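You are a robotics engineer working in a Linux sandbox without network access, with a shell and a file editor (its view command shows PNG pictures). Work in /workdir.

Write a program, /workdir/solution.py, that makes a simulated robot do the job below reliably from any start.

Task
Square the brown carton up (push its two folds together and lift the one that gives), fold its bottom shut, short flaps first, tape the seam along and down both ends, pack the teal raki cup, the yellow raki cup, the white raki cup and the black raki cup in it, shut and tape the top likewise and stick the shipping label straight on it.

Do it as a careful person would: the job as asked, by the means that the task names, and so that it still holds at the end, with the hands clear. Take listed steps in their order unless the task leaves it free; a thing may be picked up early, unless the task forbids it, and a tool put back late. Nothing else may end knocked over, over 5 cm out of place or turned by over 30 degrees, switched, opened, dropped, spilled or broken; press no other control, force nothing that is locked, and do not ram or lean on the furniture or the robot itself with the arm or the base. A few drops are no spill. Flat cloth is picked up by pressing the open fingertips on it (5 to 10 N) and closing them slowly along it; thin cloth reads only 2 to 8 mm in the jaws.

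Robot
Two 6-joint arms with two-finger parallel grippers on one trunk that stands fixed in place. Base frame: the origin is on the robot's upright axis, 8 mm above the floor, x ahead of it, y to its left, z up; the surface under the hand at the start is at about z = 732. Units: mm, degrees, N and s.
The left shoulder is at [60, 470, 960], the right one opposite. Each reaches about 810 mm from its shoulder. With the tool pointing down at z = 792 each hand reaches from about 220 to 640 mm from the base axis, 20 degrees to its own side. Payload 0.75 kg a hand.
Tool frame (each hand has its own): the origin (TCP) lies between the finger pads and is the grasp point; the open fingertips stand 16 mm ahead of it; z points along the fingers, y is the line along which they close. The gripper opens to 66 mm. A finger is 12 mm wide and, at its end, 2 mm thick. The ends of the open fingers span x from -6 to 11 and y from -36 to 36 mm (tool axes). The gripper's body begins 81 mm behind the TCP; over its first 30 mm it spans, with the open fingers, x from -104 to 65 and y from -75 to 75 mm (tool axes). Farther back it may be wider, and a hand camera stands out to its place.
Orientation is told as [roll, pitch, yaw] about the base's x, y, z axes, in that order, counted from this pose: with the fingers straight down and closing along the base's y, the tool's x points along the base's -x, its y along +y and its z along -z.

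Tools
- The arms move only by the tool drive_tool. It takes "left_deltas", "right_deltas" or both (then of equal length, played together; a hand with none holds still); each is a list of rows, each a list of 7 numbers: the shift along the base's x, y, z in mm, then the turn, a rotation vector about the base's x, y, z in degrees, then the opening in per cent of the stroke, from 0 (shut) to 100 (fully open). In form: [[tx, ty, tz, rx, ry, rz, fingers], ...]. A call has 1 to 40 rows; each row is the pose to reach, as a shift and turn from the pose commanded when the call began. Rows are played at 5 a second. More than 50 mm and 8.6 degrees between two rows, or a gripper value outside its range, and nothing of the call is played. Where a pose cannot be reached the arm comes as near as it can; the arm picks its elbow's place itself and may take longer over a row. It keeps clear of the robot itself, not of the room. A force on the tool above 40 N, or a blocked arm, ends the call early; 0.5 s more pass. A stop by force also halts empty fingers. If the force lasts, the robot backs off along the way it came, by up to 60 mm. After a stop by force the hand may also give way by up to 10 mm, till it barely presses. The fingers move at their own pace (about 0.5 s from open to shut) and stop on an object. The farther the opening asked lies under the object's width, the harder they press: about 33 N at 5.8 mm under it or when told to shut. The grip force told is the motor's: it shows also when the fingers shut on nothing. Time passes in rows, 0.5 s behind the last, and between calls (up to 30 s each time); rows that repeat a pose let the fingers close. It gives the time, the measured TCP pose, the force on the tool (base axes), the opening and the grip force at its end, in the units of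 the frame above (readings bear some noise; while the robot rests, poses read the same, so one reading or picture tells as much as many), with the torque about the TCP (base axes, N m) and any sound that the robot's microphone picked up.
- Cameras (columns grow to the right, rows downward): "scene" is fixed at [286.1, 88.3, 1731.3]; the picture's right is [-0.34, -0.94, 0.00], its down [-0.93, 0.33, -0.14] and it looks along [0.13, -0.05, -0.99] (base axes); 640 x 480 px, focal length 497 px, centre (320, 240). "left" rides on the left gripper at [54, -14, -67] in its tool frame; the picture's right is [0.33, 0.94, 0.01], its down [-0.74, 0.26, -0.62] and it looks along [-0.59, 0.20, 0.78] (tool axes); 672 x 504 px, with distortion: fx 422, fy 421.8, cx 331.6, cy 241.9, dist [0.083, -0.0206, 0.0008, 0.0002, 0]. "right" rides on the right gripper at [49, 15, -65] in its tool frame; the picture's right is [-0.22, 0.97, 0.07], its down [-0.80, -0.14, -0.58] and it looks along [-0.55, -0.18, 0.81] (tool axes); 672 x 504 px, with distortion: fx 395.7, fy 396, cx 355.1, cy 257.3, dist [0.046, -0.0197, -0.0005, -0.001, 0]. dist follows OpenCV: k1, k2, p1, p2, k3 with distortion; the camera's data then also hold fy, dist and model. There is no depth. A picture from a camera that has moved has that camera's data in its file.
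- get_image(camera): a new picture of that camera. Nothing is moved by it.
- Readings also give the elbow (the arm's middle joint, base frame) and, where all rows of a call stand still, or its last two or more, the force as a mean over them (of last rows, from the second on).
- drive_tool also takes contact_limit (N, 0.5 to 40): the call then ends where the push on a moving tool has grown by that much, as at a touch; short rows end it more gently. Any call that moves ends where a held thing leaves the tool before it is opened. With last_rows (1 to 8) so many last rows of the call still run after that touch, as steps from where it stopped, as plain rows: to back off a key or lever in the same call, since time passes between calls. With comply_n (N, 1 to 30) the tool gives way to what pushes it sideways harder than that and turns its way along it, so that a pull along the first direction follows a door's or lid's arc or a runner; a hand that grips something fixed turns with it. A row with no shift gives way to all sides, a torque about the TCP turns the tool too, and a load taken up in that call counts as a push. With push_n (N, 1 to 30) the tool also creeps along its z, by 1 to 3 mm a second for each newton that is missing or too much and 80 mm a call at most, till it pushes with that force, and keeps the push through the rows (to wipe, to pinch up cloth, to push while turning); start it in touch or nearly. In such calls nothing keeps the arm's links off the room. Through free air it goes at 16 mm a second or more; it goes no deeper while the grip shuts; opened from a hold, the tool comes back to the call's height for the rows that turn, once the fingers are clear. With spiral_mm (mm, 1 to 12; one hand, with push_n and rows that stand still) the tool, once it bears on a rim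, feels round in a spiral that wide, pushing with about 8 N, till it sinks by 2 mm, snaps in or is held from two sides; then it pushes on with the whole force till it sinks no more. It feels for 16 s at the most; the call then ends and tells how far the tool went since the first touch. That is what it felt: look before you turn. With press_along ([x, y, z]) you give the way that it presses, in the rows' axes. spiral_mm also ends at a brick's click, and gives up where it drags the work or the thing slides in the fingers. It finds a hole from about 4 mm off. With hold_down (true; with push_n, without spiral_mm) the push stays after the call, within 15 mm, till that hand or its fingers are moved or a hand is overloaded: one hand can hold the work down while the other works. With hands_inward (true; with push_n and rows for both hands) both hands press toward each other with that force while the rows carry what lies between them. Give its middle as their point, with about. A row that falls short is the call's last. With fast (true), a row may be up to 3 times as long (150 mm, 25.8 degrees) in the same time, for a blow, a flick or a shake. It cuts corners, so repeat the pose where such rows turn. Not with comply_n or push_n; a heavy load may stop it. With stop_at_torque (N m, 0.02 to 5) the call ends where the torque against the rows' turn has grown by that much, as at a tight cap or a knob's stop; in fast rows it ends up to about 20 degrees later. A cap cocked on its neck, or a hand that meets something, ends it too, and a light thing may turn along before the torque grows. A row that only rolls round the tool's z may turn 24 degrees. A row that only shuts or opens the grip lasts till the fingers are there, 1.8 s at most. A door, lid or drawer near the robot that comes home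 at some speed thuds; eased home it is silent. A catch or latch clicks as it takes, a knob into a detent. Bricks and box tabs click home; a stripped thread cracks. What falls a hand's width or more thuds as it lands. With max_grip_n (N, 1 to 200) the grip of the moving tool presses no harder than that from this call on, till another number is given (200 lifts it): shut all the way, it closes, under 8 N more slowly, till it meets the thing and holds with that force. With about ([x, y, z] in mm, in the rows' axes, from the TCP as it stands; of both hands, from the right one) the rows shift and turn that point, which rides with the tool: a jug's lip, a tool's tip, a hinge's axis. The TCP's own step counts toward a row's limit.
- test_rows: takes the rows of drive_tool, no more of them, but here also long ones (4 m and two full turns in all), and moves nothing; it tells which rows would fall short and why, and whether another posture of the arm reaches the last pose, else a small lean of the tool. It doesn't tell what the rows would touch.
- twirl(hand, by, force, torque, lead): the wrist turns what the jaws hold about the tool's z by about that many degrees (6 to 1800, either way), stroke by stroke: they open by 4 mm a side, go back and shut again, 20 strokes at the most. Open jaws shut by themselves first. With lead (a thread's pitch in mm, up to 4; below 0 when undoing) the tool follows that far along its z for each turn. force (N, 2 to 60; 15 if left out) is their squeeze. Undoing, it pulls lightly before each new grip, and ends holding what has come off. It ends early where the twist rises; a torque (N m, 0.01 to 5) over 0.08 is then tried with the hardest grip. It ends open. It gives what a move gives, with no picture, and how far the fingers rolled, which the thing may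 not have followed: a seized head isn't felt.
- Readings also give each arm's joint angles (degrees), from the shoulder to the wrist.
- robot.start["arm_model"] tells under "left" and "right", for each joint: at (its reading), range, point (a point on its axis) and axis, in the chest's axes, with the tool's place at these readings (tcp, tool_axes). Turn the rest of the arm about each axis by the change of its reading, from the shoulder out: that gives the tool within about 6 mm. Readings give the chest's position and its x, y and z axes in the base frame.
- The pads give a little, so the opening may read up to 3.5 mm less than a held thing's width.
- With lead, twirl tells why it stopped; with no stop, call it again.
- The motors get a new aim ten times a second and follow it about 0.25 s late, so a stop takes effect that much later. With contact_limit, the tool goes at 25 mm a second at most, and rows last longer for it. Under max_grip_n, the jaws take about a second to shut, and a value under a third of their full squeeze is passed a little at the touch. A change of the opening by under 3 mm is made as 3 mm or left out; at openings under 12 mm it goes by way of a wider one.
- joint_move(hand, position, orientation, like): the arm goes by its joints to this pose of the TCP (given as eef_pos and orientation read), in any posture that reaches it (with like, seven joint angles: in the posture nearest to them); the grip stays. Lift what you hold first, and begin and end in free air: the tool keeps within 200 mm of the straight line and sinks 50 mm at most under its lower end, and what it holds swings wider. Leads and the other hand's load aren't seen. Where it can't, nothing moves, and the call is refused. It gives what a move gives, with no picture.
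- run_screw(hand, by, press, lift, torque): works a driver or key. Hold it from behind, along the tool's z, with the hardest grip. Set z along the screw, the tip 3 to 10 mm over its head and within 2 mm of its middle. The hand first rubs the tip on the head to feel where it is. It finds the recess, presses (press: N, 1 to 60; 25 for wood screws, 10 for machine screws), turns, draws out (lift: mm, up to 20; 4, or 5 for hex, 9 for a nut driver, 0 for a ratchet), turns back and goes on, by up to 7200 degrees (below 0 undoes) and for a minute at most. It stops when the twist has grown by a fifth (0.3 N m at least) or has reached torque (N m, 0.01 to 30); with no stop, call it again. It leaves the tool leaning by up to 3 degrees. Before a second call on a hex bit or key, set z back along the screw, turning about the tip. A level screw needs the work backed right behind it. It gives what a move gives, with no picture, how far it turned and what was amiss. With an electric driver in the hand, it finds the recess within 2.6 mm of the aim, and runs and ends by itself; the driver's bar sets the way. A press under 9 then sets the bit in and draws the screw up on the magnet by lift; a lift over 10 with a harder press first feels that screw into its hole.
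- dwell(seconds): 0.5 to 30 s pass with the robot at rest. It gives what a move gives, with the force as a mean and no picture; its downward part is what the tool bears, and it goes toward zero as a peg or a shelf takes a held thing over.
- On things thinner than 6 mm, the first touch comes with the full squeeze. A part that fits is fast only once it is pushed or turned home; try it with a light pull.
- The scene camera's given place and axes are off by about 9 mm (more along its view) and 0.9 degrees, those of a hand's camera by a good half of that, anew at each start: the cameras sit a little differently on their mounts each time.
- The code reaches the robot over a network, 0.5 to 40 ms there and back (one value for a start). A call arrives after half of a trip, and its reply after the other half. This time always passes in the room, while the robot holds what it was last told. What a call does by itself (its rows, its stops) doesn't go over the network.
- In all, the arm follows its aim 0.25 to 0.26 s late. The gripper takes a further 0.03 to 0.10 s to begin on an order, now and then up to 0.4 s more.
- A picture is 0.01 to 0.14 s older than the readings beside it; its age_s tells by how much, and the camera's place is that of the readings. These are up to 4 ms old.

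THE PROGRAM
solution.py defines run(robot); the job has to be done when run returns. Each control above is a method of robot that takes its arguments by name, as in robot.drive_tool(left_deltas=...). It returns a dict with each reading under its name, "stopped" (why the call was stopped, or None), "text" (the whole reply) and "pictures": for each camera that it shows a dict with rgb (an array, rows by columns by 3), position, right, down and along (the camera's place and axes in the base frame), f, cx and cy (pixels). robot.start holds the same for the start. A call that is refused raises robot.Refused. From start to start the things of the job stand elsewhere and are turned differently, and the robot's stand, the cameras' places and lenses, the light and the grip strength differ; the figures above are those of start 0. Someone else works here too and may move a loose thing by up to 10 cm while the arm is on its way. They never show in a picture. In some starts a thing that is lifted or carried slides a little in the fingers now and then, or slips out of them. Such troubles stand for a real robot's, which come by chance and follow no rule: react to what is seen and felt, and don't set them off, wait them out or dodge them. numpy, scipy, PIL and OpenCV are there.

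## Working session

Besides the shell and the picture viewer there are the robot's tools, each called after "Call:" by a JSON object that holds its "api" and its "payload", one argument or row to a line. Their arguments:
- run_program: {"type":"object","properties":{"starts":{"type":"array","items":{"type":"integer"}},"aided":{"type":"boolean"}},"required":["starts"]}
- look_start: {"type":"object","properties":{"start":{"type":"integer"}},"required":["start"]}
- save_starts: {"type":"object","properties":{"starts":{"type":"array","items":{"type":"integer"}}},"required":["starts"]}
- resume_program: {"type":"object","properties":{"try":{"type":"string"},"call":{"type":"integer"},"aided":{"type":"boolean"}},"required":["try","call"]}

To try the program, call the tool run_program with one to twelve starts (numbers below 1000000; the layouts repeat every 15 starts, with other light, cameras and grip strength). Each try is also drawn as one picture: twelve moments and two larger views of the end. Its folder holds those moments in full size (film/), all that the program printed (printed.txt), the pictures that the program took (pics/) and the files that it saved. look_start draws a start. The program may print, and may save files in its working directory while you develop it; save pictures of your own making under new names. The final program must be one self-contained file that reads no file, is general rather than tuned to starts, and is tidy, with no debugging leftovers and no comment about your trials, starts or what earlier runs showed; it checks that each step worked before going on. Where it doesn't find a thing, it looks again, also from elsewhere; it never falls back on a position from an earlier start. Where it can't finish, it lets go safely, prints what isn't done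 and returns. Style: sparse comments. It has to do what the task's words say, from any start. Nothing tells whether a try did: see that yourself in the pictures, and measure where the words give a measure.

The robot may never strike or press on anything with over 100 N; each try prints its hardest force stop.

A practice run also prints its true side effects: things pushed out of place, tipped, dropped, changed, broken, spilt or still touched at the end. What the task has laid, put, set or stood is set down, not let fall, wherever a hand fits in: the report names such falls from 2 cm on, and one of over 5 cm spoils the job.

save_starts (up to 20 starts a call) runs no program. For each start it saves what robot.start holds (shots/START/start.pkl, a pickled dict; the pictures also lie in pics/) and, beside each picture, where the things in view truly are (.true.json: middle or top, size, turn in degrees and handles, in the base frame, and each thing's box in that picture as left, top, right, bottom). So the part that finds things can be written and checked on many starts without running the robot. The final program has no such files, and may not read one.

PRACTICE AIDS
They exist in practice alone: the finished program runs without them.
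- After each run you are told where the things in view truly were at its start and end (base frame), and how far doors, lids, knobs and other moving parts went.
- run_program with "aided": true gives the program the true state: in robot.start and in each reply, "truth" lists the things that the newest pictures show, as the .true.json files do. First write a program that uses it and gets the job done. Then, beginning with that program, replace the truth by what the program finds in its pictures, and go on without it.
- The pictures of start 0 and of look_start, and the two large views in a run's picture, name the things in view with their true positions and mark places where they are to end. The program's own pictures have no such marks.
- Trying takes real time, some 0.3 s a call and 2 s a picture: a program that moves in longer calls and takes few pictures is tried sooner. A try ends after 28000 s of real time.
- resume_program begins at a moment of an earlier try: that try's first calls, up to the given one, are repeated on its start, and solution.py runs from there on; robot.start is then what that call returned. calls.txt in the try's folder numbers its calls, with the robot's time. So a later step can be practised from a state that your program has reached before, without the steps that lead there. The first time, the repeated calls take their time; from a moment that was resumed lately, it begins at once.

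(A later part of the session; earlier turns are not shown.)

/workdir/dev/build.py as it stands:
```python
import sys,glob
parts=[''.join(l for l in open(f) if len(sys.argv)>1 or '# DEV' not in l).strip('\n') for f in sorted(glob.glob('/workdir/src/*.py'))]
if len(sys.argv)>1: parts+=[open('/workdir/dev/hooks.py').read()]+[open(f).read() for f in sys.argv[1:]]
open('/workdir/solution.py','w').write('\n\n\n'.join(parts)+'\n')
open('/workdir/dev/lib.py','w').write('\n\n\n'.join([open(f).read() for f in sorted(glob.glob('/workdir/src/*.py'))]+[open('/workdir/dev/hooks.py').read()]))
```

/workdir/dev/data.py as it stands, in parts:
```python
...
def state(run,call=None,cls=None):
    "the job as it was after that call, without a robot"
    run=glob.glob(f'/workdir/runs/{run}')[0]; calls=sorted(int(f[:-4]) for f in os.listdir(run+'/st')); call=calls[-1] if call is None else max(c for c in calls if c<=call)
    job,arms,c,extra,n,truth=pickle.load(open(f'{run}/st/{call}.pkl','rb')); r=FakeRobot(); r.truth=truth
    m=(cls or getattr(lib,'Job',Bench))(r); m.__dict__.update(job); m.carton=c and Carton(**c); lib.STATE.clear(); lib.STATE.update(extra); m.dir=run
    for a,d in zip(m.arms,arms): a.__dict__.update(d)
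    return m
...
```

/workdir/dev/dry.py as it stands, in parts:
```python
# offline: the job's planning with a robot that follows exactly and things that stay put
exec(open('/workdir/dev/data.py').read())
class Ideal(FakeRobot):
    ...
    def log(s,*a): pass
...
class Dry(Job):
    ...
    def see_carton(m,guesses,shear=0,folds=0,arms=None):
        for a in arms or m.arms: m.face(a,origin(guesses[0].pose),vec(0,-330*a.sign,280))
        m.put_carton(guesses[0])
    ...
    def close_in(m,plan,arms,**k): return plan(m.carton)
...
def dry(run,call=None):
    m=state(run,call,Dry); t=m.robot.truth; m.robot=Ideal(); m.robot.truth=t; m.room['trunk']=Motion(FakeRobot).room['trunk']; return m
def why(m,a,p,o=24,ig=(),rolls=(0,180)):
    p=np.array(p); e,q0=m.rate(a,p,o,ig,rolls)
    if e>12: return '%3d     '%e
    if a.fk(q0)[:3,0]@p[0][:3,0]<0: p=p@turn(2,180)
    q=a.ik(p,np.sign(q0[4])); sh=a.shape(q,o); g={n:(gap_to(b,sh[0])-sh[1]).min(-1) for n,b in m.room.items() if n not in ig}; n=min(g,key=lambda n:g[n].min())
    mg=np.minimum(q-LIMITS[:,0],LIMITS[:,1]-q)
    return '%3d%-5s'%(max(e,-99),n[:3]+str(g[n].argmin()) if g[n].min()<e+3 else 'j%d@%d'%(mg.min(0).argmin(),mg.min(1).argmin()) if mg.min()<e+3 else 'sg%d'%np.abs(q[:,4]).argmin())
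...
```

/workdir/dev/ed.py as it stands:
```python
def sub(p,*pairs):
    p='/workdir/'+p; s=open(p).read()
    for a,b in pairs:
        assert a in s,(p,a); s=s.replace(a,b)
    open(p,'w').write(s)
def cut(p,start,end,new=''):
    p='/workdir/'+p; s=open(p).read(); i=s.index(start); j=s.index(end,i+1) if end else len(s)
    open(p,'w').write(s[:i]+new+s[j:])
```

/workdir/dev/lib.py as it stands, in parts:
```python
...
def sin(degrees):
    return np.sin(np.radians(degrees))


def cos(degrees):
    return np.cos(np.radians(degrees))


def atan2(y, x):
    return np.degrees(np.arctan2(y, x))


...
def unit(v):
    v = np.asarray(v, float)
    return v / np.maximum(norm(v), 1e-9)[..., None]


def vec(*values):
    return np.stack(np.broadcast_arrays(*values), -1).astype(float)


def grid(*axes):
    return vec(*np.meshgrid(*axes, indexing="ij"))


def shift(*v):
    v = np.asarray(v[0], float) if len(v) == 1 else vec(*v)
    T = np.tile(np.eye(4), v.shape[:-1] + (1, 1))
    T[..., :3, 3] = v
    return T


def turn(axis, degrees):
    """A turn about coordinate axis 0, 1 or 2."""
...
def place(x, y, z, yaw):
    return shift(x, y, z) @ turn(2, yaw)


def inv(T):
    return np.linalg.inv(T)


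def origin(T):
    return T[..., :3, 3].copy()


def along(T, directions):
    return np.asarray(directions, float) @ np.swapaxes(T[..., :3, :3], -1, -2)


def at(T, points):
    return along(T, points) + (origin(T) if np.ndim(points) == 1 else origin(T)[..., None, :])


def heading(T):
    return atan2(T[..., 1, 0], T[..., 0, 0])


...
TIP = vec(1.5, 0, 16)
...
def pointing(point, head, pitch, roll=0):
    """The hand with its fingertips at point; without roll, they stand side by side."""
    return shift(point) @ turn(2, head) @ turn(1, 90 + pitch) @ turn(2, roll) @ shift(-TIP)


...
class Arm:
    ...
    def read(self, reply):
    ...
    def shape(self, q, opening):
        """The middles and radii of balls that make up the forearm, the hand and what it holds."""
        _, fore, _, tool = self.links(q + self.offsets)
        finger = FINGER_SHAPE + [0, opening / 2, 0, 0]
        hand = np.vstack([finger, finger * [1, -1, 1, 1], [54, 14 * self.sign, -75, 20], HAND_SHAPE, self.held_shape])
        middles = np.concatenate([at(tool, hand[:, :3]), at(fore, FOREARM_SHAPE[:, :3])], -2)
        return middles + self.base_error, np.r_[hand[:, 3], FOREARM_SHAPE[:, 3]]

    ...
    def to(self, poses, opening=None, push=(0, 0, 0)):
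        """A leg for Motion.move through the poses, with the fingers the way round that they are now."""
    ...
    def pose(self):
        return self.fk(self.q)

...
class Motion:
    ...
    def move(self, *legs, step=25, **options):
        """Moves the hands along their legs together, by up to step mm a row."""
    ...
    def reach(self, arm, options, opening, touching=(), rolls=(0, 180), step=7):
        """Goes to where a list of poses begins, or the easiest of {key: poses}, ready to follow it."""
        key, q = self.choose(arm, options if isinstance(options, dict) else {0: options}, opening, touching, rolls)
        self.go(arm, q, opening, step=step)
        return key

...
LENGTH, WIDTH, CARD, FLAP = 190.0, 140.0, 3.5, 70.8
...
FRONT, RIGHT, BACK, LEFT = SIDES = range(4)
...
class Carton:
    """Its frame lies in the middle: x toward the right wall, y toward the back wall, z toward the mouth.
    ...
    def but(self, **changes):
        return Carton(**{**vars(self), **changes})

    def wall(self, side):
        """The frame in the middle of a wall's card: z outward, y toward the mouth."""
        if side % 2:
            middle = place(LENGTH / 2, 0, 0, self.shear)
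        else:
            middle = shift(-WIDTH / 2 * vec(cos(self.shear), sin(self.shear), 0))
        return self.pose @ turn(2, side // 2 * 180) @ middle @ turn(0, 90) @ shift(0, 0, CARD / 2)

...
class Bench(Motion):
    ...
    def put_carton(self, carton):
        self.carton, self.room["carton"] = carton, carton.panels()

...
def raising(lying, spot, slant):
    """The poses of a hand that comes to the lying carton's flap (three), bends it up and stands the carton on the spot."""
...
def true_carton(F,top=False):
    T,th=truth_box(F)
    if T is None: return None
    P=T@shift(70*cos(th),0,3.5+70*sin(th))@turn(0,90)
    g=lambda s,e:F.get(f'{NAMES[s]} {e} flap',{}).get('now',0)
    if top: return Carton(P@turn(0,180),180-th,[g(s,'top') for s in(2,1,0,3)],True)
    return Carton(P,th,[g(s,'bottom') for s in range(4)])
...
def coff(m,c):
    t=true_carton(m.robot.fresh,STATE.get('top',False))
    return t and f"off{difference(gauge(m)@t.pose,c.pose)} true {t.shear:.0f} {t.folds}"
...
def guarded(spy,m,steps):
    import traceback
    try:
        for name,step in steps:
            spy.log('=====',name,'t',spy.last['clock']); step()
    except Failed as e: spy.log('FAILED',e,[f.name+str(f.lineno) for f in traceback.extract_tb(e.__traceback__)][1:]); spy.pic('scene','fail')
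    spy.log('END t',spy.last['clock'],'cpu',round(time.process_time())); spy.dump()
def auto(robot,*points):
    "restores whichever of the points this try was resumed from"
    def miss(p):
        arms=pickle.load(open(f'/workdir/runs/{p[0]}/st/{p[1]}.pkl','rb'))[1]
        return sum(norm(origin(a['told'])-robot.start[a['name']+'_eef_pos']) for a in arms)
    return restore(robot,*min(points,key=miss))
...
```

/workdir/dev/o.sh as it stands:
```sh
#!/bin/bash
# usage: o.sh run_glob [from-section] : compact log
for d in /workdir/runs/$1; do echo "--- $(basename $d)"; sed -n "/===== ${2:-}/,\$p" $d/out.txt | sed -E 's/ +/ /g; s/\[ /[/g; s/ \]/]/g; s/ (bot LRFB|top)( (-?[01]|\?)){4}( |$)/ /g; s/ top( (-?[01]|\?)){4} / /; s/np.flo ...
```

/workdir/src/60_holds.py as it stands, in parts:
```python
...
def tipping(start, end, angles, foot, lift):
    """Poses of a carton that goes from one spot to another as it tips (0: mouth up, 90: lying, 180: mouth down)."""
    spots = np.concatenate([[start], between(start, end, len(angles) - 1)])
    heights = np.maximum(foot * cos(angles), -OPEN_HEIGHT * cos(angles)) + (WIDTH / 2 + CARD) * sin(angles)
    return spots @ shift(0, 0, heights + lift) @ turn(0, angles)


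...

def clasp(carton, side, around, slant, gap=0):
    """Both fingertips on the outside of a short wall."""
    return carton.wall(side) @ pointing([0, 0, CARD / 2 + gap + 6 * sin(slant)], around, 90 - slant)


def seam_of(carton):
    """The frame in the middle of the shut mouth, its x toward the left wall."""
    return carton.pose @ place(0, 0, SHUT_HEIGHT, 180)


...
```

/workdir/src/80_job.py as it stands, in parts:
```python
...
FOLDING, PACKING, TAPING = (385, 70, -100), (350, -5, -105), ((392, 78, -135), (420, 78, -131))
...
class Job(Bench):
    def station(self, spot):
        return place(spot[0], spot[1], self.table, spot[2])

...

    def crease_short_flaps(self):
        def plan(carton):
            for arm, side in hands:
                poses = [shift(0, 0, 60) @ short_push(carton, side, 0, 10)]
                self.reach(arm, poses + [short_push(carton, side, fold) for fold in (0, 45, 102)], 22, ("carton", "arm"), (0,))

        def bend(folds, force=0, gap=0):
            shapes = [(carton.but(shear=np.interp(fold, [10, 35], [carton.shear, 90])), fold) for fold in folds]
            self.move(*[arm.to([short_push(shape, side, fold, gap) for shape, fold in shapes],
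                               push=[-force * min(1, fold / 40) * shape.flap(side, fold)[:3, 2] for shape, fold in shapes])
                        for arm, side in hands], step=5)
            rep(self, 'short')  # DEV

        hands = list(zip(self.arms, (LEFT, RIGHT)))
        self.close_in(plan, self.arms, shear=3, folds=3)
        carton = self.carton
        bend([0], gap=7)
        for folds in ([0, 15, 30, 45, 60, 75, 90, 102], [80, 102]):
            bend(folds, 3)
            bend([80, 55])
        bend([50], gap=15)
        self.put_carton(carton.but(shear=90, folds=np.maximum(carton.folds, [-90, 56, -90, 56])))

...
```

```bash
cd /workdir && cat > /tmp/e.py <<'EOF'
import sys; sys.path.insert(0,'/workdir/dev')
from ed import *
cut('src/60_holds.py','def clasp(','def seam_of','''def clasp(carton, around, slant, gap=0):
    """Both fingertips on the outside of the left wall."""
    return carton.wall(LEFT) @ pointing(vec(0, 12, CARD / 2 + gap + 6 * sin(slant)), around, 90 - slant)


def pivot(carton, askew, pitch, roll, gap=0):
    """The shut fingers on the right wall, which may turn about them."""
    point = origin(carton.wall(RIGHT) @ shift(0, 12, 5 + gap))
    return pointing(point, heading(carton.pose) + 180 + askew, pitch, roll)


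''')
sub('src/80_job.py',('    def crease_short_flaps(self):','''    def carry(self, spot, start, end):
        """Takes the carton to the spot between both hands, just above the table, tipping it from start to end."""
        def plan(carton):
            here = place(*origin(carton.pose)[:2], self.table, heading(carton.pose))
            way = tipping(here, self.station(spot), np.linspace(start, end, 7), carton.foot, 0)
            way = carton.but(pose=np.r_[way[:1], shift(0, 0, 10) @ way, way[-1:]])
            first, last = carton.but(pose=way.pose[0]), carton.but(pose=way.pose[-1])
            holds = {left: (clasp, grid((start + end) / 2 - 90 + vec(-10, -20, 0, 10), [35, 42])),
                     right: (pivot, grid([15, 0, 30, 45], [40, 48], [ROLL]))}
            ways = {}
            for arm, (hold, angles) in holds.items():
                options = {tuple(a): np.r_[hold(first, *a, vec(25, 8)), hold(way, *a), hold(last, *a, vec(20))]
                           for a in angles.reshape(-1, angles.shape[-1])}
                key = self.reach(arm, options, 60 * (arm is left), ("carton", "arm"))
                self.robot.log(arm.name, key)  # DEV
                ways[arm] = options[key]
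            return way, ways

        left, right = self.arms
        way, ways = self.close_in(plan, self.arms)
        pushes = {arm: -6 * arm.sign * way.pose[:, :3, 0] for arm in self.arms}
        self.move(*[arm.to(ways[arm][1:3]) for arm in self.arms], step=5)
        for k in range(9):
            self.move(*[arm.to(ways[arm][2 + k], push=pushes[arm][k]) for arm in self.arms], step=6)
            t = true_carton(self.robot.fresh, True)  # DEV
            self.robot.log(k, coff(self, way.but(pose=way.pose[k])), *[at(inv(STATE['g'] @ t.pose) @ a.pose, TIP).round() for a in self.arms], left.force, right.force)  # DEV
        self.move(*[arm.to(ways[arm][-2:]) for arm in self.arms], step=5)
        self.put_carton(way.but(pose=way.pose[-1]))
        self.see_carton([self.carton], shear=1, folds=3)

    def crease_short_flaps(self):'''))
EOF
python3 /tmp/e.py; cat > exp/x.py <<'EOF'
ROLL=0
def run(robot):
    spy,m=auto(robot,('084_start1',379))
    STATE['top']=True
    m.put_carton(Carton(m.carton.pose@turn(0,180),90,sealed=True))
    guarded(spy,m,[('lay',lambda:m.carry((390,50,-105),180,90)),('up',lambda:m.carry(PACKING,90,0))])
EOF
python3 dev/build.py exp/x.py; cat > /tmp/t1.py <<'EOF'
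exec(open('/workdir/dev/dry.py').read())
m=dry('084_*')
for a in (0,45,135):
    c=Carton(turn(0,a),90); up=at(inv(c.wall(LEFT)),Z*1e5); print(a,atan2(-up[1],-up[0]))
EOF
python3 /tmp/t1.py
```

```text
0 -90.0
45 -45.00000000000001
135 44.99999999999999
```

Call:
{"api": "resume_program", "payload": {
  "try": "084_start1",
  "call": 379,
  "aided": true
}}

```text
start 1: the program ran to its end; ended at 1032 s after 64 calls; force stops 0; side effects: none; picture: runs/085_start1/film.png
truly, at the start (base frame, mm): teal raki cup middle [432.0, -163.0, 759.0], turned 63.0 degrees; brown carton inside top [460.0, 289.0, 808.0], turned -108.0 degrees; yellow raki cup middle [378.0, 8.0, 759.0], turned -8.0 degrees; white raki cup middle [311.0, -171.0, 759.0], turned 150.0 degrees; black raki cup middle [465.0, -69.0, 759.0], turned 8.0 degrees; shipping label middle [581.0, -146.0, 809.0], turned -113.0 degrees; label feeder middle [605.0, -157.0, 772.0], turned -113.0 degrees; brown carton back bottom flap middle [378.0, 168.0, 745.0], turned to 0.0 degrees (shut 90.0, open 0.0); brown carton right bottom flap middle [374.0, 143.0, 738.0], turned to -0.0 degrees (shut 90.0, open 0.0); brown carton right wall middle [448.0, 119.0, 738.0], turned to 2.0 degrees (shut 90.0, open 0.0); brown carton right top flap middle [522.0, 96.0, 738.0], turned to -0.0 degrees (shut 90.0, open 0.0); brown carton back wall middle [456.0, 143.0, 745.0], turned to 178.0 degrees (shut 90.0, open 0.0); brown carton back top flap middle [533.0, 119.0, 745.0], turned to 0.0 degrees (shut 90.0, open 0.0); brown carton front bottom flap middle [421.0, 301.0, 736.0], turned to 0.0 degrees (shut 90.0, open 0.0); brown carton left bottom flap middle [432.0, 324.0, 742.0], turned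 to 0.0 degrees (shut 90.0, open 0.0); brown carton left wall middle [506.0, 301.0, 742.0], turned to 2.0 degrees (shut 90.0, open 0.0)
truly, at the end (base frame, mm): brown carton middle [237.0, 8.0, 845.0], turned -98.0 degrees; teal raki cup middle [432.0, -163.0, 759.0], turned 63.0 degrees; brown carton inside top [306.0, -3.0, 888.0], turned -98.0 degrees; yellow raki cup middle [376.0, -241.0, 759.0], turned -29.0 degrees; white raki cup middle [311.0, -171.0, 759.0], turned 150.0 degrees; black raki cup middle [478.0, -247.0, 759.0], turned -6.0 degrees; shipping label middle [581.0, -146.0, 809.0], turned -113.0 degrees; brown carton left bottom flap middle [315.0, 58.0, 891.0], turned to 89.8 degrees (shut 90.0, open 0.0); brown carton left wall middle [322.0, 93.0, 849.0], turned to 89.8 degrees (shut 90.0, open 0.0); brown carton right wall middle [294.0, -98.0, 848.0], turned to 89.8 degrees (shut 90.0, open 0.0); brown carton right bottom flap middle [297.0, -63.0, 890.0], turned to 89.8 degrees (shut 90.0, open 0.0); brown carton back bottom flap middle [341.0, -8.0, 895.0], turned to 90.2 degrees (shut 90.0, open 0.0); brown carton front bottom flap middle [270.0, 3.0, 892.0], turned to 90.2 degrees (shut 90.0, open 0.0); brown carton left top flap middle [325.0, 92.0, 772.0], turned to 1.4 degrees (shut 90.0, open 0.0); brown carton right top flap middle [297.0, -97.0, 770.0], turned to 1.4 degrees (shut 90.0, open 0.0); brown carton back wall middle [379.0, -13.0, 852.0], turned to 90.2 degrees (shut 90.0, open 0.0)
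truly, parts that move: brown carton back bottom flap turns from 90 (shut) to 0 (open) degrees: 0 at the start, 0 to 90.3 on the way, 90.2 at the end; brown carton right bottom flap turns from 90 (shut) to 0 (open) degrees: -0 at the start, -0 to 90 on the way, 89.8 at the end; brown carton right wall turns from 90 (shut) to 0 (open) degrees: 2 at the start, 2 to 90.3 on the way, 89.8 at the end; brown carton right top flap turns from 90 (shut) to 0 (open) degrees: -0 at the start, -0.1 to 4.2 on the way, 1.4 at the end; brown carton back wall turns from 90 (shut) to 0 (open) degrees: 178 at the start, 89.7 to 178 on the way, 90.2 at the end; brown carton back top flap turns from 90 (shut) to 0 (open) degrees: 0 at the start, -3.1 to 0.2 on the way, -1.5 at the end; brown carton front bottom flap turns from 90 (shut) to 0 (open) degrees: 0 at the start, 0 to 90.3 on the way, 90.2 at the end; brown carton left bottom flap turns from 90 (shut) to 0 (open) degrees: 0 at the start, 0 to 90 on the way, 89.8 at the end
```

```bash
cd /workdir && dev/o.sh '085_*' lay
```

```text
--- 085_start1
#379 ===== lay t 906.2
#381 left ((35.0), (35.0))
#382 right ((45.0), (40.0), (0.0))
#386 close in 0.97
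#388 0 off[1.2 1.7 -0.5 -0.1 0.2 0.5] true 90 [0 -0.1 0 -0] [-104 0 13] [100 -1 12] [7.9 6.6 -1.8] [-7.2 -5.9 0.6]
#389 1 off[1.8 2.9 2.3 -0 -0.2 0.8] true 90 [0 -0.1 0 -0] [-105 1 9] [100 -1 13] [8 5.1 -1.5] [-6.2 -5.1 -2.7]
#390 2 off[5.2 -0 3.7 10.9 10.3 1] true 90 [0 -0.1 0 -0] [-105 -0 5] [100 -2 13] [8.4 5.8 -1.5] [-4.6 -4.1 -2.5]
#391 3 off[7.3 -0.7 3.3 19 22.9 0.6] true 90 [0 -0.1 0 -0] [-104 1 6] [100 -2 12] [4.6 7 -1.8] [-5.8 -6.2 -2.4]
#392 4 off[10.7 -1.6 1.3 23.9 38.3 0.6] true 90 [0 -0.1 0 -0] [-104 1 6] [100 -2 12] [4.7 7.2 -2.2] [-7.2 -9.8 0.2]
#393 5 off[13.4 -2.7 -0.6 26.8 53 -0.4] true 90 [0 -0.1 0 -0] [-104 -1 5] [101 -2 12] [1.4 7.7 0.8] [-5.1 -9.6 -0.4]
#394 6 off[16.8 -3.1 -5.6 26 70.3 -0.1] true 90 [0 -0.1 0 -0] [-104 -4 10] [101 -2 13] [0.3 10.2 0.4] [-4.9 -9.8 1.4]
#395 7 off[23.5 -5 -34 23.3 87 1] true 90 [0 -0.1 0 0.1] [-104 -9 37] [101 -7 33] [0.1 9.7 1] [-5.6 -10.2 4]
#396 8 off[23.4 -5.1 -43.9 23.2 86.9 0.9] true 90 [0.2 -0.1 0 1.3] [-103 -9 47] [101 -9 41] [0.1 11 1.5] [-5.5 -11.8 4.4]
#412 carton [403 44 807][90 0 -106] 90 [6 -4 -2 3] 0.88 off[32.9 -10.8 -43 23.5 86.9 -1] true 90 [0 -0.1 0 1.5]
#412 ===== up t 971.4
#413 left ((-55.0), (35.0))
#414 right ((15.0), (48.0), (0.0))
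#418 close in 0.96
#420 0 off[32.5 -8.3 -44.1 25.1 86.5 1.7] true 90 [-1.2 -0.1 0 2.6] [-103 -19 47] [101 -23 45] [0.6 8.3 0.7] [-4 -10 1.9]
#421 1 off[38.8 -6.6 -44.8 24.3 92 4.4] true 90 [-1.5 -0.1 0 6.8] [-102 -20 55] [101 -22 45] [4.3 8.9 -2] [-2.9 -9.5 -3.4]
#422 2 off[45.7 -11.1 -39.8 32.9 115.6 1.9] true 90 [-1.5 -0.1 0 4.2] [-103 -21 47] [101 -23 45] [2.1 9.3 -1.4] [-0.5 -6.5 -1.5]
#423 3 off[61 -14.7 -35.6 37 131.9 0.7] true 90 [-1.5 -0.1 0 2.1] [-104 -39 45] [101 -41 45] [1.4 9.8 -2] [-0.8 -7.5 -1.8]
#424 4 off[49.6 -5.5 -48.3 23.3 135.7 -7.5] true 90 [-1.5 -0.1 0 1.6] [-95 -51 43] [101 -21 45] [-2.1 8.5 -0.3] [0.8 -5.5 -1.3]
#425 5 off[42.3 -2.7 -56.6 23.5 146.2 -2.5] true 90 [-1.5 -0.1 0 1.6] [-96 -50 49] [102 -20 44] [-1.4 8.8 0.7] [1.6 -6 -1.7]
#426 6 off[37.7 0.3 -60.4 26.5 159.8 2.6] true 90 [-1.5 -0.1 0 1.6] [-96 -47 56] [102 -19 44] [-0.8 8.2 0.9] [-0.3 -6.6 -0.4]
#427 7 off[45.6 1.4 -64 -30.5 -175.3 -8.8] true 90 [-1.5 2.1 0 1.6] [-96 -53 64] [102 -30 44] [-1.8 8.6 1.3] [1.4 -6.7 3.8]
#428 8 off[47.9 -4.1 -68.3 -28.1 -175.4 -3.2] true 90 [-1.6 4.2 0 1.6] [-97 -59 65] [102 -30 45] [-1.9 15.1 1.9] [-4.4 -13.7 17.1]
#443 carton [312 1 781][0 0 -98] 90 [2 -7 2 3] 0.94 off[0.5 -0.1 -66.6 -25.7 -175.7 -0.7] true 90 [0 1.4 0 1.4]
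#443 END t 1031.8 cpu 7
```

```bash
cd /workdir && grep -h -A8 "def clasp" runs/050*/solution.py | head -20; grep -h -A8 "^def both" runs/050*/solution.py; cat runs/050*/out.txt | sed -E 's/ +/ /g' | cut -c1-220 | tail -16;  cat runs/054*/out.txt | sed -E 's/ +/ /g' | cut -c1-220 | tail -12
```

```text
def clasp(P,c,arm,fork,gap=0,spot=(0,0),pitch=35,head=15,sgn=1):
    side=LEFT if (arm.name=='left')==(c.pose[1,0]<0) else RIGHT
    W=P@inv(c.pose)@c.wall(side); n=W[:3,2]
    y=along(P,[0,cos(fork),sin(fork)]); y=unit(y-n*(y@n))*sgn
    want=along(turn(2,-arm.sign*head),-n*[1,1,0]); want=unit(want)*cos(pitch)-Z*sin(pitch)
    z=unit(want-y*(want@y)); x=np.cross(y,z)
    p=origin(W)+along(P,[0,*spot]); p=p-n*((p-origin(W))@n)
    return frame(p+n*(CARD/2+gap+6*abs(x@n)),z,x)@shift(-TIP)
def both(m,a,b,step=10,pa=None,pb=None,oa=None,ob=None):
def both(m,a,b,step=10,pa=None,pb=None,oa=None,ob=None):
    L,R=m.arms; a=[a] if isinstance(a,np.ndarray) else a; b=[b] if isinstance(b,np.ndarray) else b
    n=max(len(m.line(L,a,step))/len(a),len(m.line(R,b,step))/len(b)); n=int(np.ceil(n))
    return m.play({L:m.line(L,a,push=pa,count=n,opening=oa),R:m.line(R,b,push=pb,count=n,opening=ob)})
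def rate(arm,poses,verbose=False):
    out=[]
    for b in (1,-1):
        q=q0=arm.ik(poses[0],vec(0,0,0,0,b*1e4,0)); mg=arm.margin(q); bend=abs(q[4])
        for A,B in zip(poses,poses[1:]):
#182 (np.float64(15.461560616698996), np.float64(15.461560616698996), np.float64(44.12510631066222), array([13.3, 54.5, 56.9, 51.8, 93. , 58.2]), array([ 29.8, 30.5, 114.5, 91.8, 44.1, -136.1])) (np.float64(7.16221728797
#188 touch wall 92 92 88 bot LRFB 90 90 90 90 top -0 0 ? ? [365 140 866][ -90 0 -130] L e[1 1 0] F[ 5 0 -2] w60 R e[-2 0 -3] F[-2 -3 1] w60
#189 k0 wall 92 92 88 bot LRFB 90 90 90 90 top -0 0 ? ? [365 140 866][ -90 0 -130] L e[1 1 0] F[ 6 7 -1] w60 R e[-1 0 -3] F[-8 -9 3] w60
#191 k2 wall 92 92 88 bot LRFB 90 90 90 90 top -0 0 ? ? [346 105 898][ -90 -1 -120] L e[ 0 0 -1] F[ 8 8 -1] w60 R e[-2 -1 -7] F[-3 -7 -3] w60
#193 k4 wall 92 92 88 bot LRFB 90 90 90 90 top -0 0 ? ? [337 89 901][ -78 -2 -116] L e[ 0 0 -2] F[ 7 7 -2] w60 R e[-2 -1 -5] F[-4 -7 0] w60
#195 k6 wall 92 92 88 bot LRFB 90 90 90 90 top -0 0 ? ? [340 86 871][ -52 -1 -115] L e[ 1 0 -1] F[ 5 8 -1] w60 R e[-2 0 -5] F[-5 -8 0] w60
#197 k8 wall 92 92 88 bot LRFB 90 90 90 90 top -0 0 ? ? [358 78 844][ -26 0 -116] L e[ 0 0 -1] F[2 8 1] w60 R e[-3 0 -4] F[-5 -9 -3] w60
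#199 k10 wall 92 92 88 bot LRFB 90 90 90 90 top -0 0 ? ? [384 65 828][ 0 0 -116] L e[-1 0 -1] F[1 9 1] w60 R e[-2 -1 -4] F[-5 -9 -2] w60
#201 k12 wall 92 92 88 bot LRFB 90 90 90 90 top -0 0 ? ? [417 51 824][ 25 1 -116] L e[-1 0 -3] F[1 9 0] w60 R e[-3 1 -4] F[-1 -6 -2] w60
#203 k14 wall 92 92 88 bot LRFB 90 90 90 90 top -0 0 ? 0 [447 37 839][ 52 1 -115] L e[-1 -2 -2] F[ 5 7 -2] w60 R e[-3 0 -3] F[-2 -6 -1] w60
#205 k16 wall 92 92 88 bot LRFB 90 90 90 ? top 8 13 1 0 [450 17 797][ 90 0 -118] L e[-15 -19 1] F[4 1 0] w60 R e[-5 5 2] F[-1 -2 2] w60
#207 k18 wall 92 92 88 bot LRFB 90 90 90 ? top 20 19 1 0 [435 18 803][ 90 4 -109] L e[-4 -7 6] F[4 6 3] w60 R e[-19 28 28] F[-6 1 18] w60
#209 >> stopped in row 8 (left hand): the force on the tool passed its limit at 42 N (the readings are from after the stop); the commanded pose is now the measured one
#209 k20 wall 92 92 ? bot LRFB 90 90 90 ? top 8 17 1 0 [439 -1 797][ 90 0 -91] L e[0 0 0] F[-1 4 3] w60 R e[0 0 0] F[-4 -5 7] w60
#210 off wall 92 92 ? bot LRFB 90 90 90 ? top 8 17 1 0 [439 -1 797][ 90 0 -91] L e[ 2 -3 7] F[0 0 1] w60 R e[-6 17 20] F[-3 4 14] w60
#200 10 0 [ -99. 18. -29. -102. 18. 33.] [ 99. 8. 27. 101. 33. -29.] [ 4.2 13.4 1.3] [ -5.6 -13.9 -3.5] -0 0 1 ?
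#201 12 0 [ -98. 17. -29. -101. 17. 33.] [ 99. 4. 32. 102. 28. -25.] [ 3.3 13. -0.3] [ -4.3 -10.5 -1.4] -0 0 1 0
#202 13 0 [ -98. 18. -29. -101. 18. 33.] [ 99. 5. 35. 102. 30. -22.] [ 3.3 12.7 0. ] [ -4.6 -11. -0.3] -0 0 1 0
#203 14 0 [ -99. 18. -29. -102. 18. 33.] [ 99. 6. 35. 101. 30. -22.] [ 5.8 12.4 -2. ] [-4.1 -9.3 -1.9] -0 0 1 0
#204 14.3 0 [-100. 39. 9. -112. 60. 67.] [58. 80. 74. 62. 83. 13.] [ 4.6 4. -2.2] [ 0.1 -3.4 -1.1] 0 43 0 1
```

View /workdir/runs/085_start1/film.png

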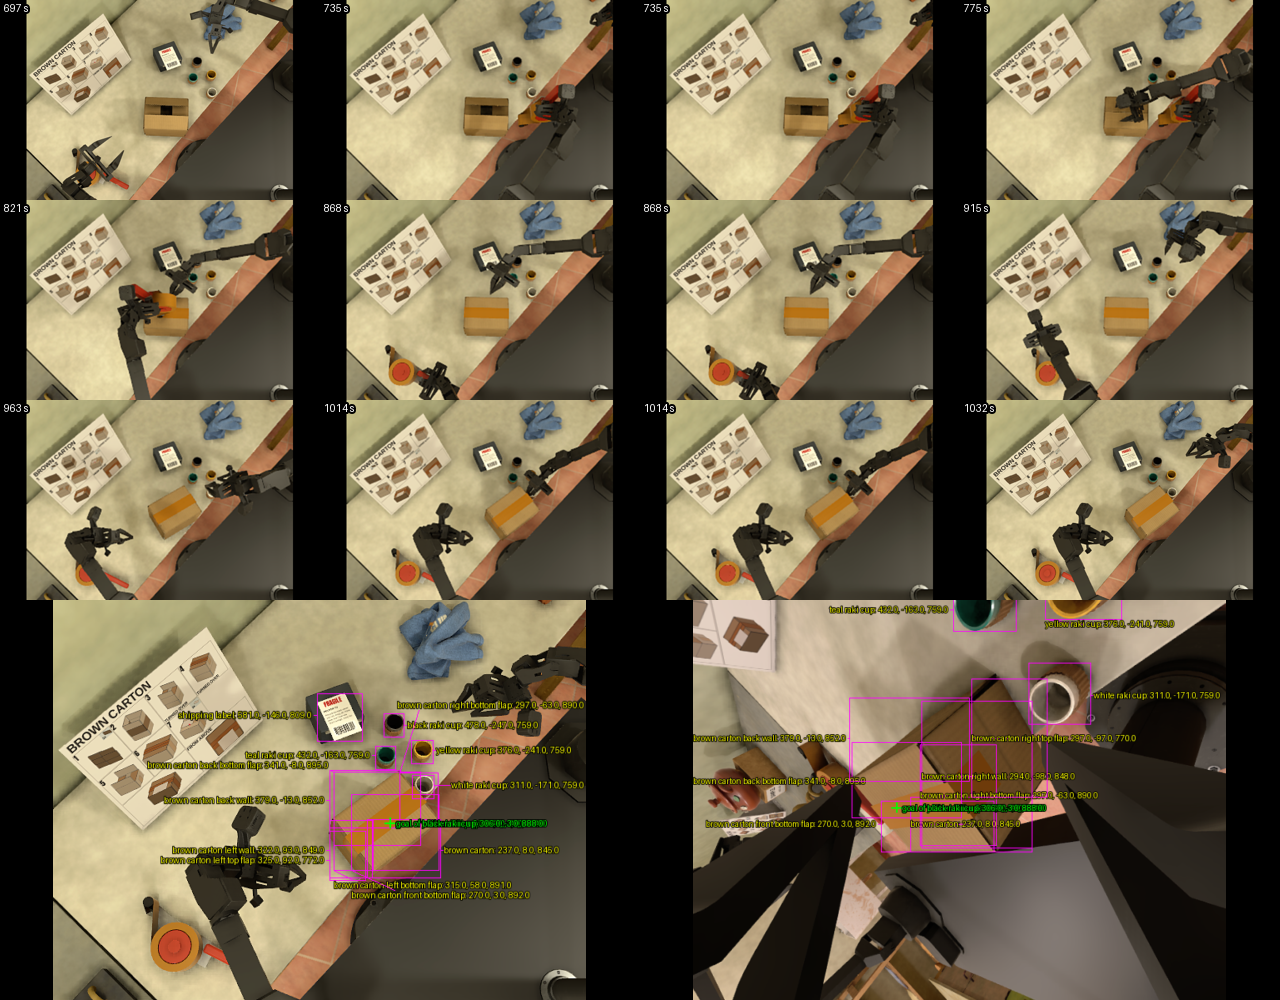

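```bash
cd /workdir && cat > /tmp/t1.py <<'EOF'
exec(open('/workdir/dev/dry.py').read())
for call in (390,393,422,426):
    m=state('085_*',call); c=true_carton(m.robot.truth,True)
    print(call,[ (a.name, (-c.wall(s)[:3,2]@a.pose[:3,:3]).round(2).tolist()) for a,s in zip(m.arms,(LEFT,RIGHT))])
# old flip: contact direction in the tool frame
for a in (0,45,90,116,129,141,145,180):
    P=turn(2,-115)@turn(0,-90+a); out=[]
    for sign,n,fork,pitch,head,sgn in ((-1,-P[:3,0],90,35,15,-1),(1,P[:3,0],113,23,-15,1)):
        y=along(P,[0,cos(fork),sin(fork)])*sgn; want=along(turn(2,-sign*head),-n)*cos(pitch)-Z*sin(pitch); z=unit(want-y*(want@y)); x=np.cross(y,z)
        out.append(np.round([-n@x,-n@z],2).tolist())
    print(a,out)
EOF
python3 /tmp/t1.py; ls runs | sed -n '70,80p'; dev/o.sh '076_*' | head -20
```

```text
390 [('left', [0.6, 0.01, 0.8]), ('right', [-0.44, -0.73, 0.53])]
393 [('left', [0.57, 0.03, 0.82]), ('right', [-0.45, -0.74, 0.51])]
422 [('left', [0.58, 0.03, 0.81]), ('right', [-0.73, -0.3, 0.61])]
426 [('left', [0.57, -0.14, 0.81]), ('right', [-0.77, -0.16, 0.62])]
0 [[0.59, 0.81], [0.29, 0.96]]
45 [[0.57, 0.82], [-0.08, 1.0]]
90 [[0.26, 0.97], [-0.39, 0.92]]
116 [[-0.08, 1.0], [-0.45, 0.89]]
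129 [[-0.24, 0.97], [-0.46, 0.89]]
141 [[-0.37, 0.93], [-0.44, 0.9]]
145 [[-0.4, 0.92], [-0.44, 0.9]]
180 [[-0.59, 0.81], [-0.29, 0.96]]
064_start10
064_start11
064_start12
064_start13
064_start2
064_start4
064_start5
064_start6
064_start8
064_start9
065_start0
--- 076_start1
```

```bash
cd /workdir
cat > /tmp/t1.py <<'EOF'
exec(open('/workdir/dev/dry.py').read())
m=dry('084_*')
c=Carton(m.carton.pose@turn(0,180),90,sealed=True)
for name,A,B,a0,a1 in (('q1',(382,94,-137),(390,50,-105),180,90),('q1s',(382,94,-137),(400,70,-125),180,90),('q2',(390,50,-105),PACKING,90,0),('full',(382,94,-137),PACKING,180,0)):
    ang=np.linspace(a0,a1,7)
    way=tipping(m.station(A),m.station(B),ang,47.5,np.r_[0,[10]*5,0])
    for sl in (5,15):
        print(name,sl,' '.join(f'{d}:'+why(m,m.left,clasp(c.but(pose=way),d,sl),60,('carton','arm')) for d in range(-105,61,15)))
EOF
python3 /tmp/t1.py
```

```text
q1 5 -105:-11j1@0  -90:-10j1@0  -75: -8j1@0  -60: -6j1@0  -45: -5tab6  -30: -4tab6  -15: -3tab6  0: -2tab6  15: -1tab6  30: -1tab6  45: -1tab6  60: -1tab6 
q1 15 -105:-24j1@0  -90:-17j1@0  -75:-11j1@0  -60: -7j1@0  -45: -3j1@0  -30:  0tab6  -15:  0j4@0  0:  2j4@0  15:  4j4@0  30:  5j4@0  45:  5j4@0  60:  7tab6 
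q1s 5 -105:-11j1@0  -90:-10j1@0  -75: -8j1@0  -60: -6j1@0  -45: -5tab6  -30: -4tab6  -15: -3tab6  0: -2tab6  15: -1tab6  30: -1tab6  45: -1tab6  60: -1tab6 
q1s 15 -105:-24j1@0  -90:-17j1@0  -75:-11j1@0  -60: -7j1@0  -45: -3j1@0  -30:  0tab6  -15:  0j4@0  0:  2j4@0  15:  4j4@0  30:  2j1@6  45: -1tab6  60: -6j1@6 
q2 5 -105: -9tab6  -90: -7tab6  -75: -4tab0  -60:  0tab0  -45: -6tab6  -30:-14tab6  -15:-18tab6  0:-18tab6  15:-21tab6  30:-24tab6  45:-17tab0  60:-19tab6 
q2 15 -105:-11tab0  -90: -4tab0  -75:  0tab0  -60:  7tab0  -45:  5tab6  -30: -6tab6  -15:-14tab0  0:-18tab6  15:-26tab6  30:-29tab6  45:-27tab6  60:  0tab6 
full 5 -105:-11tab6  -90:-10tab6  -75: -8tab6  -60: -6tab6  -45: -5tab6  -30: -4tab3  -15: -3tab3  0: -2tab3  15: -1tab3  30: -1tab6  45: -1tab6  60: -1tab6 
full 15 -105:-24tab6  -90:-17tab6  -75:-11tab6  -60: -7tab6  -45: -3tab6  -30:  0tab6  -15:  0tab6  0:-18tab6  15:-26tab6  30:-29tab6  45: -1tab6  60:  0tab6 
```

```bash
cd /workdir && cat > /tmp/e.py <<'EOF'
import sys; sys.path.insert(0,'/workdir/dev')
from ed import *
cut('src/60_holds.py','def clasp(','def seam_of','''def clasp(carton, side, around, slant, roll, gap=0):
    """The shut fingers' tips on a short wall. They grip it with a roll of 90, and slide on it with none."""
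    return carton.wall(side) @ pointing(vec(0, 12, 4 + gap), around, 90 - slant, roll)


''')
cut('src/80_job.py','            holds = {left: (clasp','                self.robot.log(arm.name, key)','''            tips = np.r_[start, start, start, np.linspace(start, end, 7), end, end]
            way = carton.but(pose=way.pose[[0, 0, *range(9), 8]])
            gaps = np.r_[25, 8, np.zeros(9), 20]
            holds = {left: {(a, s): clasp(way, LEFT, (start + end) / 2 - 90 + a, s, 90, gaps) for s in (45, 55) for a in (-15, -30, 0)},
                     right: {(a, s): clasp(way, RIGHT, a - 90 - tips, s, 0, gaps) for s in (45, 55, 62) for a in (0, 20, 40, -20, -40)}}
            ways = {}
            for arm, options in holds.items():
                key = self.reach(arm, options, 0, ("carton", "arm"))
''')
sub('src/80_job.py',('            return way, ways\n','            return way.but(pose=way.pose[2:-1]), ways\n'))
EOF
python3 /tmp/e.py; cat > exp/x.py <<'EOF'
def run(robot):
    spy,m=auto(robot,('084_start1',379))
    STATE['top']=True
    m.put_carton(Carton(m.carton.pose@turn(0,180),90,sealed=True))
    guarded(spy,m,[('lay',lambda:m.carry((390,50,-105),180,90)),('up',lambda:m.carry(PACKING,90,0))])
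EOF
python3 dev/build.py exp/x.py; cat > /tmp/t1.py <<'EOF'
exec(open('/workdir/dev/dry.py').read())
m=dry('084_*')
for a in (0,45,135):
    c=Carton(turn(0,a),90); up=at(inv(c.wall(RIGHT)),Z*1e5); print(a,atan2(-up[1],-up[0]))
EOF
python3 /tmp/t1.py
```

```text
0 -90.0
45 -135.0
135 135.0
```

Call:
{"api": "resume_program", "payload": {
  "try": "084_start1",
  "call": 379,
  "aided": true
}}

```text
start 1: the program ran to its end; ended at 1033 s after 64 calls; force stops 0; side effects: none; picture: runs/086_start1/film.png
truly, at the start (base frame, mm): teal raki cup middle [432.0, -163.0, 759.0], turned 63.0 degrees; brown carton inside top [460.0, 289.0, 808.0], turned -108.0 degrees; yellow raki cup middle [378.0, 8.0, 759.0], turned -8.0 degrees; white raki cup middle [311.0, -171.0, 759.0], turned 150.0 degrees; black raki cup middle [465.0, -69.0, 759.0], turned 8.0 degrees; shipping label middle [581.0, -146.0, 809.0], turned -113.0 degrees; label feeder middle [605.0, -157.0, 772.0], turned -113.0 degrees; brown carton back bottom flap middle [378.0, 168.0, 745.0], turned to 0.0 degrees (shut 90.0, open 0.0); brown carton right bottom flap middle [374.0, 143.0, 738.0], turned to -0.0 degrees (shut 90.0, open 0.0); brown carton right wall middle [448.0, 119.0, 738.0], turned to 2.0 degrees (shut 90.0, open 0.0); brown carton right top flap middle [522.0, 96.0, 738.0], turned to -0.0 degrees (shut 90.0, open 0.0); brown carton back wall middle [456.0, 143.0, 745.0], turned to 178.0 degrees (shut 90.0, open 0.0); brown carton back top flap middle [533.0, 119.0, 745.0], turned to 0.0 degrees (shut 90.0, open 0.0); brown carton front bottom flap middle [421.0, 301.0, 736.0], turned to 0.0 degrees (shut 90.0, open 0.0); brown carton left bottom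 flap middle [432.0, 324.0, 742.0], turned to 0.0 degrees (shut 90.0, open 0.0); brown carton left wall middle [506.0, 301.0, 742.0], turned to 2.0 degrees (shut 90.0, open 0.0)
truly, at the end (base frame, mm): brown carton middle [254.0, 20.0, 851.0], turned -105.0 degrees; teal raki cup middle [432.0, -163.0, 759.0], turned 63.0 degrees; brown carton inside top [323.0, 1.0, 890.0], turned -105.0 degrees; yellow raki cup middle [376.0, -241.0, 759.0], turned -29.0 degrees; white raki cup middle [311.0, -171.0, 759.0], turned 150.0 degrees; black raki cup middle [478.0, -247.0, 759.0], turned -6.0 degrees; shipping label middle [581.0, -146.0, 809.0], turned -113.0 degrees; brown carton left bottom flap middle [340.0, 60.0, 893.0], turned to 89.8 degrees (shut 90.0, open 0.0); brown carton left wall middle [349.0, 95.0, 851.0], turned to 89.9 degrees (shut 90.0, open 0.0); brown carton right wall middle [298.0, -92.0, 851.0], turned to 89.9 degrees (shut 90.0, open 0.0); brown carton right bottom flap middle [307.0, -58.0, 893.0], turned to 89.8 degrees (shut 90.0, open 0.0); brown carton front bottom flap middle [288.0, 11.0, 896.0], turned to 90.2 degrees (shut 90.0, open 0.0); brown carton back bottom flap middle [358.0, -8.0, 896.0], turned to 90.2 degrees (shut 90.0, open 0.0); brown carton left top flap middle [349.0, 94.0, 773.0], turned to 1.4 degrees (shut 90.0, open 0.0); brown carton right top flap middle [298.0, -91.0, 773.0], turned to 1.4 degrees (shut 90.0, open 0.0); brown carton back wall middle [393.0, -18.0, 851.0], turned to 90.1 degrees (shut 90.0, open 0.0)
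truly, parts that move: brown carton back bottom flap turns from 90 (shut) to 0 (open) degrees: 0 at the start, 0 to 90.3 on the way, 90.2 at the end; brown carton right bottom flap turns from 90 (shut) to 0 (open) degrees: -0 at the start, -0 to 89.9 on the way, 89.8 at the end; brown carton right wall turns from 90 (shut) to 0 (open) degrees: 2 at the start, 2 to 89.9 on the way, 89.9 at the end; brown carton right top flap turns from 90 (shut) to 0 (open) degrees: -0 at the start, -0.1 to 1.5 on the way, 1.4 at the end; brown carton back wall turns from 90 (shut) to 0 (open) degrees: 178 at the start, 90.1 to 178 on the way, 90.1 at the end; brown carton back top flap turns from 90 (shut) to 0 (open) degrees: 0 at the start, -1.3 to 1.4 on the way, -0.8 at the end; brown carton front bottom flap turns from 90 (shut) to 0 (open) degrees: 0 at the start, 0 to 90.3 on the way, 90.2 at the end; brown carton left bottom flap turns from 90 (shut) to 0 (open) degrees: 0 at the start, 0 to 89.9 on the way, 89.8 at the end
```

```bash
cd /workdir && dev/o.sh '086_*' lay
```

```text
--- 086_start1
#379 ===== lay t 906.2
#381 left (-15, 45)
#382 right (-40, 55)
#386 close in 0.94
#388 0 off[1.7 2 -0.1 0 -0 0] true 90 [0 -0.1 0 -0] [-101 -1 12] [101 -2 14] [6 5.6 -1.1] [-7.2 -5.5 1.4]
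#389 1 off[0.9 3.7 3.6 -1.2 1.4 -0.8] true 90 [0 -0.1 0 -0] [-100 -1 12] [101 2 9] [10.8 6.3 -1.4] [-7.2 -7.1 -0.6]
#390 2 off[2.4 1.9 9 0.2 2.4 -0.4] true 90 [0 -0.1 0 -0] [-101 1 6] [101 3 3] [6.5 4.2 -1.5] [-5 -5.4 -0.8]
#391 3 off[3.6 2.1 8.6 3.5 8.3 -0.2] true 90 [0 -0.1 0 -0] [-101 1 6] [101 5 3] [4.9 5.9 -1.8] [-4.3 -5.2 -1.4]
#392 4 off[8.1 -0.2 5.9 9.4 17 0.4] true 90 [0 -0.1 0 -0] [-101 1 6] [102 1 5] [1.7 7.1 0.2] [-5.9 -8.1 0.4]
#393 5 off[11.3 -2.3 -2.4 16.8 33.6 1.7] true 90 [0 -0.1 0 -0] [-100 1 8] [102 -4 11] [2 7.8 3] [-4.7 -8.1 0.3]
#394 6 off[22.6 -5.1 -8.5 24.7 71.1 2] true 90 [0 -0.1 0 -0] [-101 -7 18] [102 -8 12] [-0.4 8.3 0.8] [-4.3 -8.3 0.2]
#395 7 off[23.3 -3.3 -33.1 24.3 86.6 1.1] true 90 [-1.3 -0.1 0 -0] [-100 -6 32] [102 -9 37] [-0.3 9.4 1.5] [-4.1 -9.4 0.4]
#396 8 off[23.4 -2.7 -43.1 24.1 86.6 0.9] true 90 [-1.3 -0.1 0 -0] [-101 -6 42] [102 -10 45] [-0.8 8.3 3] [-4.5 -8.5 2.4]
#411 carton [402 42 807][90 0 -109] 90 [7 -6 -5 4] 0.87 off[33.2 -11.1 -43 27.1 85.8 -2.2] true 90 [0 0.2 0 -0]
#411 ===== up t 971.4
#412 left (-15, 45)
#413 right (0, 45)
#417 close in 0.97
#419 0 off[37.9 -14.3 -43.2 29.5 85 0.3] true 90 [-1.2 0.2 0 0.2] [-100 -29 44] [104 -28 47] [1.4 8.6 2.9] [-4 -8.8 0.9]
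#420 1 off[42.9 -17.4 -40.2 32.7 89.4 0.6] true 90 [-1.3 0.2 0 0.2] [-100 -28 44] [103 -31 48] [4.6 8.5 -2.8] [-3.1 -9.5 -0.7]
#421 2 off[48.7 -17.8 -38 38.7 112.1 0.1] true 90 [-1.3 0.2 0 0.2] [-100 -28 43] [104 -30 48] [2 8.4 -1.8] [-1 -6.1 -1.9]
#422 3 off[48.7 -17.1 -38.1 42.7 131.6 -1.5] true 90 [-1.3 0.2 0 0.2] [-100 -28 43] [103 -27 48] [2.8 7.8 -2.8] [-1.4 -4.9 -1.6]
#423 4 off[50.7 -16.7 -39.6 46.1 147.8 -0.8] true 90 [-1.3 0.2 0 0.8] [-100 -29 45] [103 -30 48] [0.7 9.3 0.5] [-1.4 -6.6 -1.9]
#424 5 off[47.5 -15.1 -44.4 46.9 159.4 -0.5] true 90 [-1.3 0.2 0 1.3] [-100 -29 46] [104 -31 48] [0.2 9.7 -0.2] [-0.8 -6.7 -0.6]
#425 6 off[37.7 -11 -50.7 46.7 165.7 -1.1] true 90 [-1.3 0.2 0 1.3] [-100 -28 44] [103 -30 48] [-0.2 8.4 0] [-2.1 -7.3 1.3]
#426 7 off[29.6 -9.1 -58.8 -46.4 -173.5 -0.3] true 90 [-1.3 0.2 0 3.3] [-99 -27 48] [104 -30 47] [0.8 12.3 3.8] [-2.8 -8 3.7]
#427 8 off[26 -9.1 -69 45.7 174 0.1] true 90 [1.4 1.5 0 6.8] [-99 -27 57] [103 -30 47] [-0.5 11.7 3] [-7.7 -19 18.7]
#443 carton [325 4 781][0 0 -105] 90 [3 -14 -1 1] 0.92 off[-1.7 -1 -69 -47.2 -173.7 -0] true 90 [0 1.4 0 1.4]
#443 END t 1033.3 cpu 8
```

```bash
cd /workdir
cat > /tmp/t1.py <<'EOF'
exec(open('/workdir/dev/dry.py').read())
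m=dry('084_*')
c=Carton(m.carton.pose@turn(0,180),90,sealed=True)
def cl(carton,around,slant,y): return carton.wall(LEFT)@pointing(vec(-y,0,3),around,90-slant)
def piv(carton,askew,pitch,roll,y): return pointing(at(carton.wall(RIGHT),[y,0,5]),heading(carton.pose)+180+askew,pitch,roll)
for name,A,B,a0,a1 in (('q1',(382,94,-137),(430,70,-115),180,90),('q1s',(392,78,-135),(430,70,-130),180,90)):
    ang=np.linspace(a0,a1,7)
    way=tipping(m.station(A),m.station(B),ang,47.5,np.r_[0,[15]*5,0])
    print(origin(cl(c.but(pose=way),0,0,45))[[0,-1]])
    for sl in ((-12,12),(0,12),(12,12)):
        print(name,sl,' '.join(f'{d}:'+why(m,m.left,cl(c.but(pose=way),d,np.linspace(*sl,7),45),50,('carton','arm')) for d in range(-45,91,15)))
    for roll in (0,90):
        for p in (20,30,40,50):
            print(name,roll,p,' '.join(why(m,m.right,piv(c.but(pose=way),d,p,roll,45),0,('carton','arm')) for d in (-30,-15,0,15,30,45)))
    print('raise',[why(m,m.left,raising(c.but(pose=way[-1]),m.station(PACKING),s),30,('carton','arm')) for s in (0,15,30,40)])
EOF
python3 /tmp/t1.py
```

```text
[[437.  204.8 849.5]
 [478.9 174.9 850.1]]
q1 (-12, 12) -45:  3j1@0  -30:  0j1@0  -15: -2j1@0  0: -4j1@0  15: -6j1@0  30: -6j1@0  45: -6j1@0  60: -5tab0  75: -3tab0  90: -1tab0 
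q1 (0, 12) -45:  4j1@0  -30:  4j1@0  -15:  4j1@0  0:  4j1@0  15:  4j1@0  30:  4j1@0  45:  4j1@0  60:  1tab0  75:  2j1@6  90:  0j1@6 
q1 (12, 12) -45:  4j1@0  -30:  7j1@0  -15:  9j1@0  0: 11j1@0  15: 12      30: 10j1@6  45:  7j1@6  60:  5j1@6  75:  2j1@6  90:  0j1@6 
q1 0 20 -28tru0  -28tru0  -28tru0   -9tru0   10tru0   14     
q1 0 30 -10tru0  -10tru0  -10tru0   -6tru0   13       15     
q1 0 40   7tru0    3sg6   -13sg4   -12sg2     3sg0    15     
q1 0 50  15        8sg6    11sg6    12        9sg0    15     
q1 90 20 -32tru0  -32tru0  -29tru0  -10tru0   14       15     
q1 90 30 -13tru0  -13tru0  -13tru0  -10tru0   13       15     
q1 90 40   5tru0    1sg6   -99sg4   -99sg2     3sg0    15     
q1 90 50  15        5sg6    11sg6    11sg0     9sg0    15     
raise [' -2j2@9 ', ' 12     ', ' -6sg6  ', ' 12     ']
[[443.1 190.6 849.5]
 [504.4 158.7 850.1]]
q1s (-12, 12) -45:  2j1@0  -30:  0j1@0  -15: -3j1@0  0: -6j1@0  15:-14j1@6  30:-14j1@6  45:-15j1@6  60:-16tab0  75:-16tab0  90:-17tab0 
q1s (0, 12) -45:  3j1@6  -30:  1j1@6  -15:  0j1@6  0: -4j1@6  15:-14j1@6  30:-14j1@6  45:-15j1@6  60:-16j1@6  75:-16j1@6  90:-17j1@6 
q1s (12, 12) -45:  3j1@6  -30:  1j1@6  -15:  0j1@6  0: -4j1@6  15:-14j1@6  30:-14j1@6  45:-15j1@6  60:-16j1@6  75:-16j1@6  90:-18j4@5 
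q1s 0 20 -28tru0  -28tru0  -14tru0    4tru0   11tru0   15     
q1s 0 30 -10tru0  -10tru0   -9tru0    5tru0   13       15     
q1s 0 40   7tru0    7tru0    5sg6     0sg2     6sg0    15     
q1s 0 50  15       15        9sg6     8sg0    10sg0    15     
q1s 90 20 -32tru0  -30tru0  -16tru0    4tru0   15       15     
q1s 90 30 -13tru0  -13tru0  -13tru0    3tru0   15       15     
q1s 90 40   5tru0    5tru0    2sg6   -99sg2     7sg0    15     
q1s 90 50  15       15        8sg6     8sg0    10sg0    15     
raise [' -2j2@9 ', '-99sg5  ', '  9sg6  ', ' 15     ']
```

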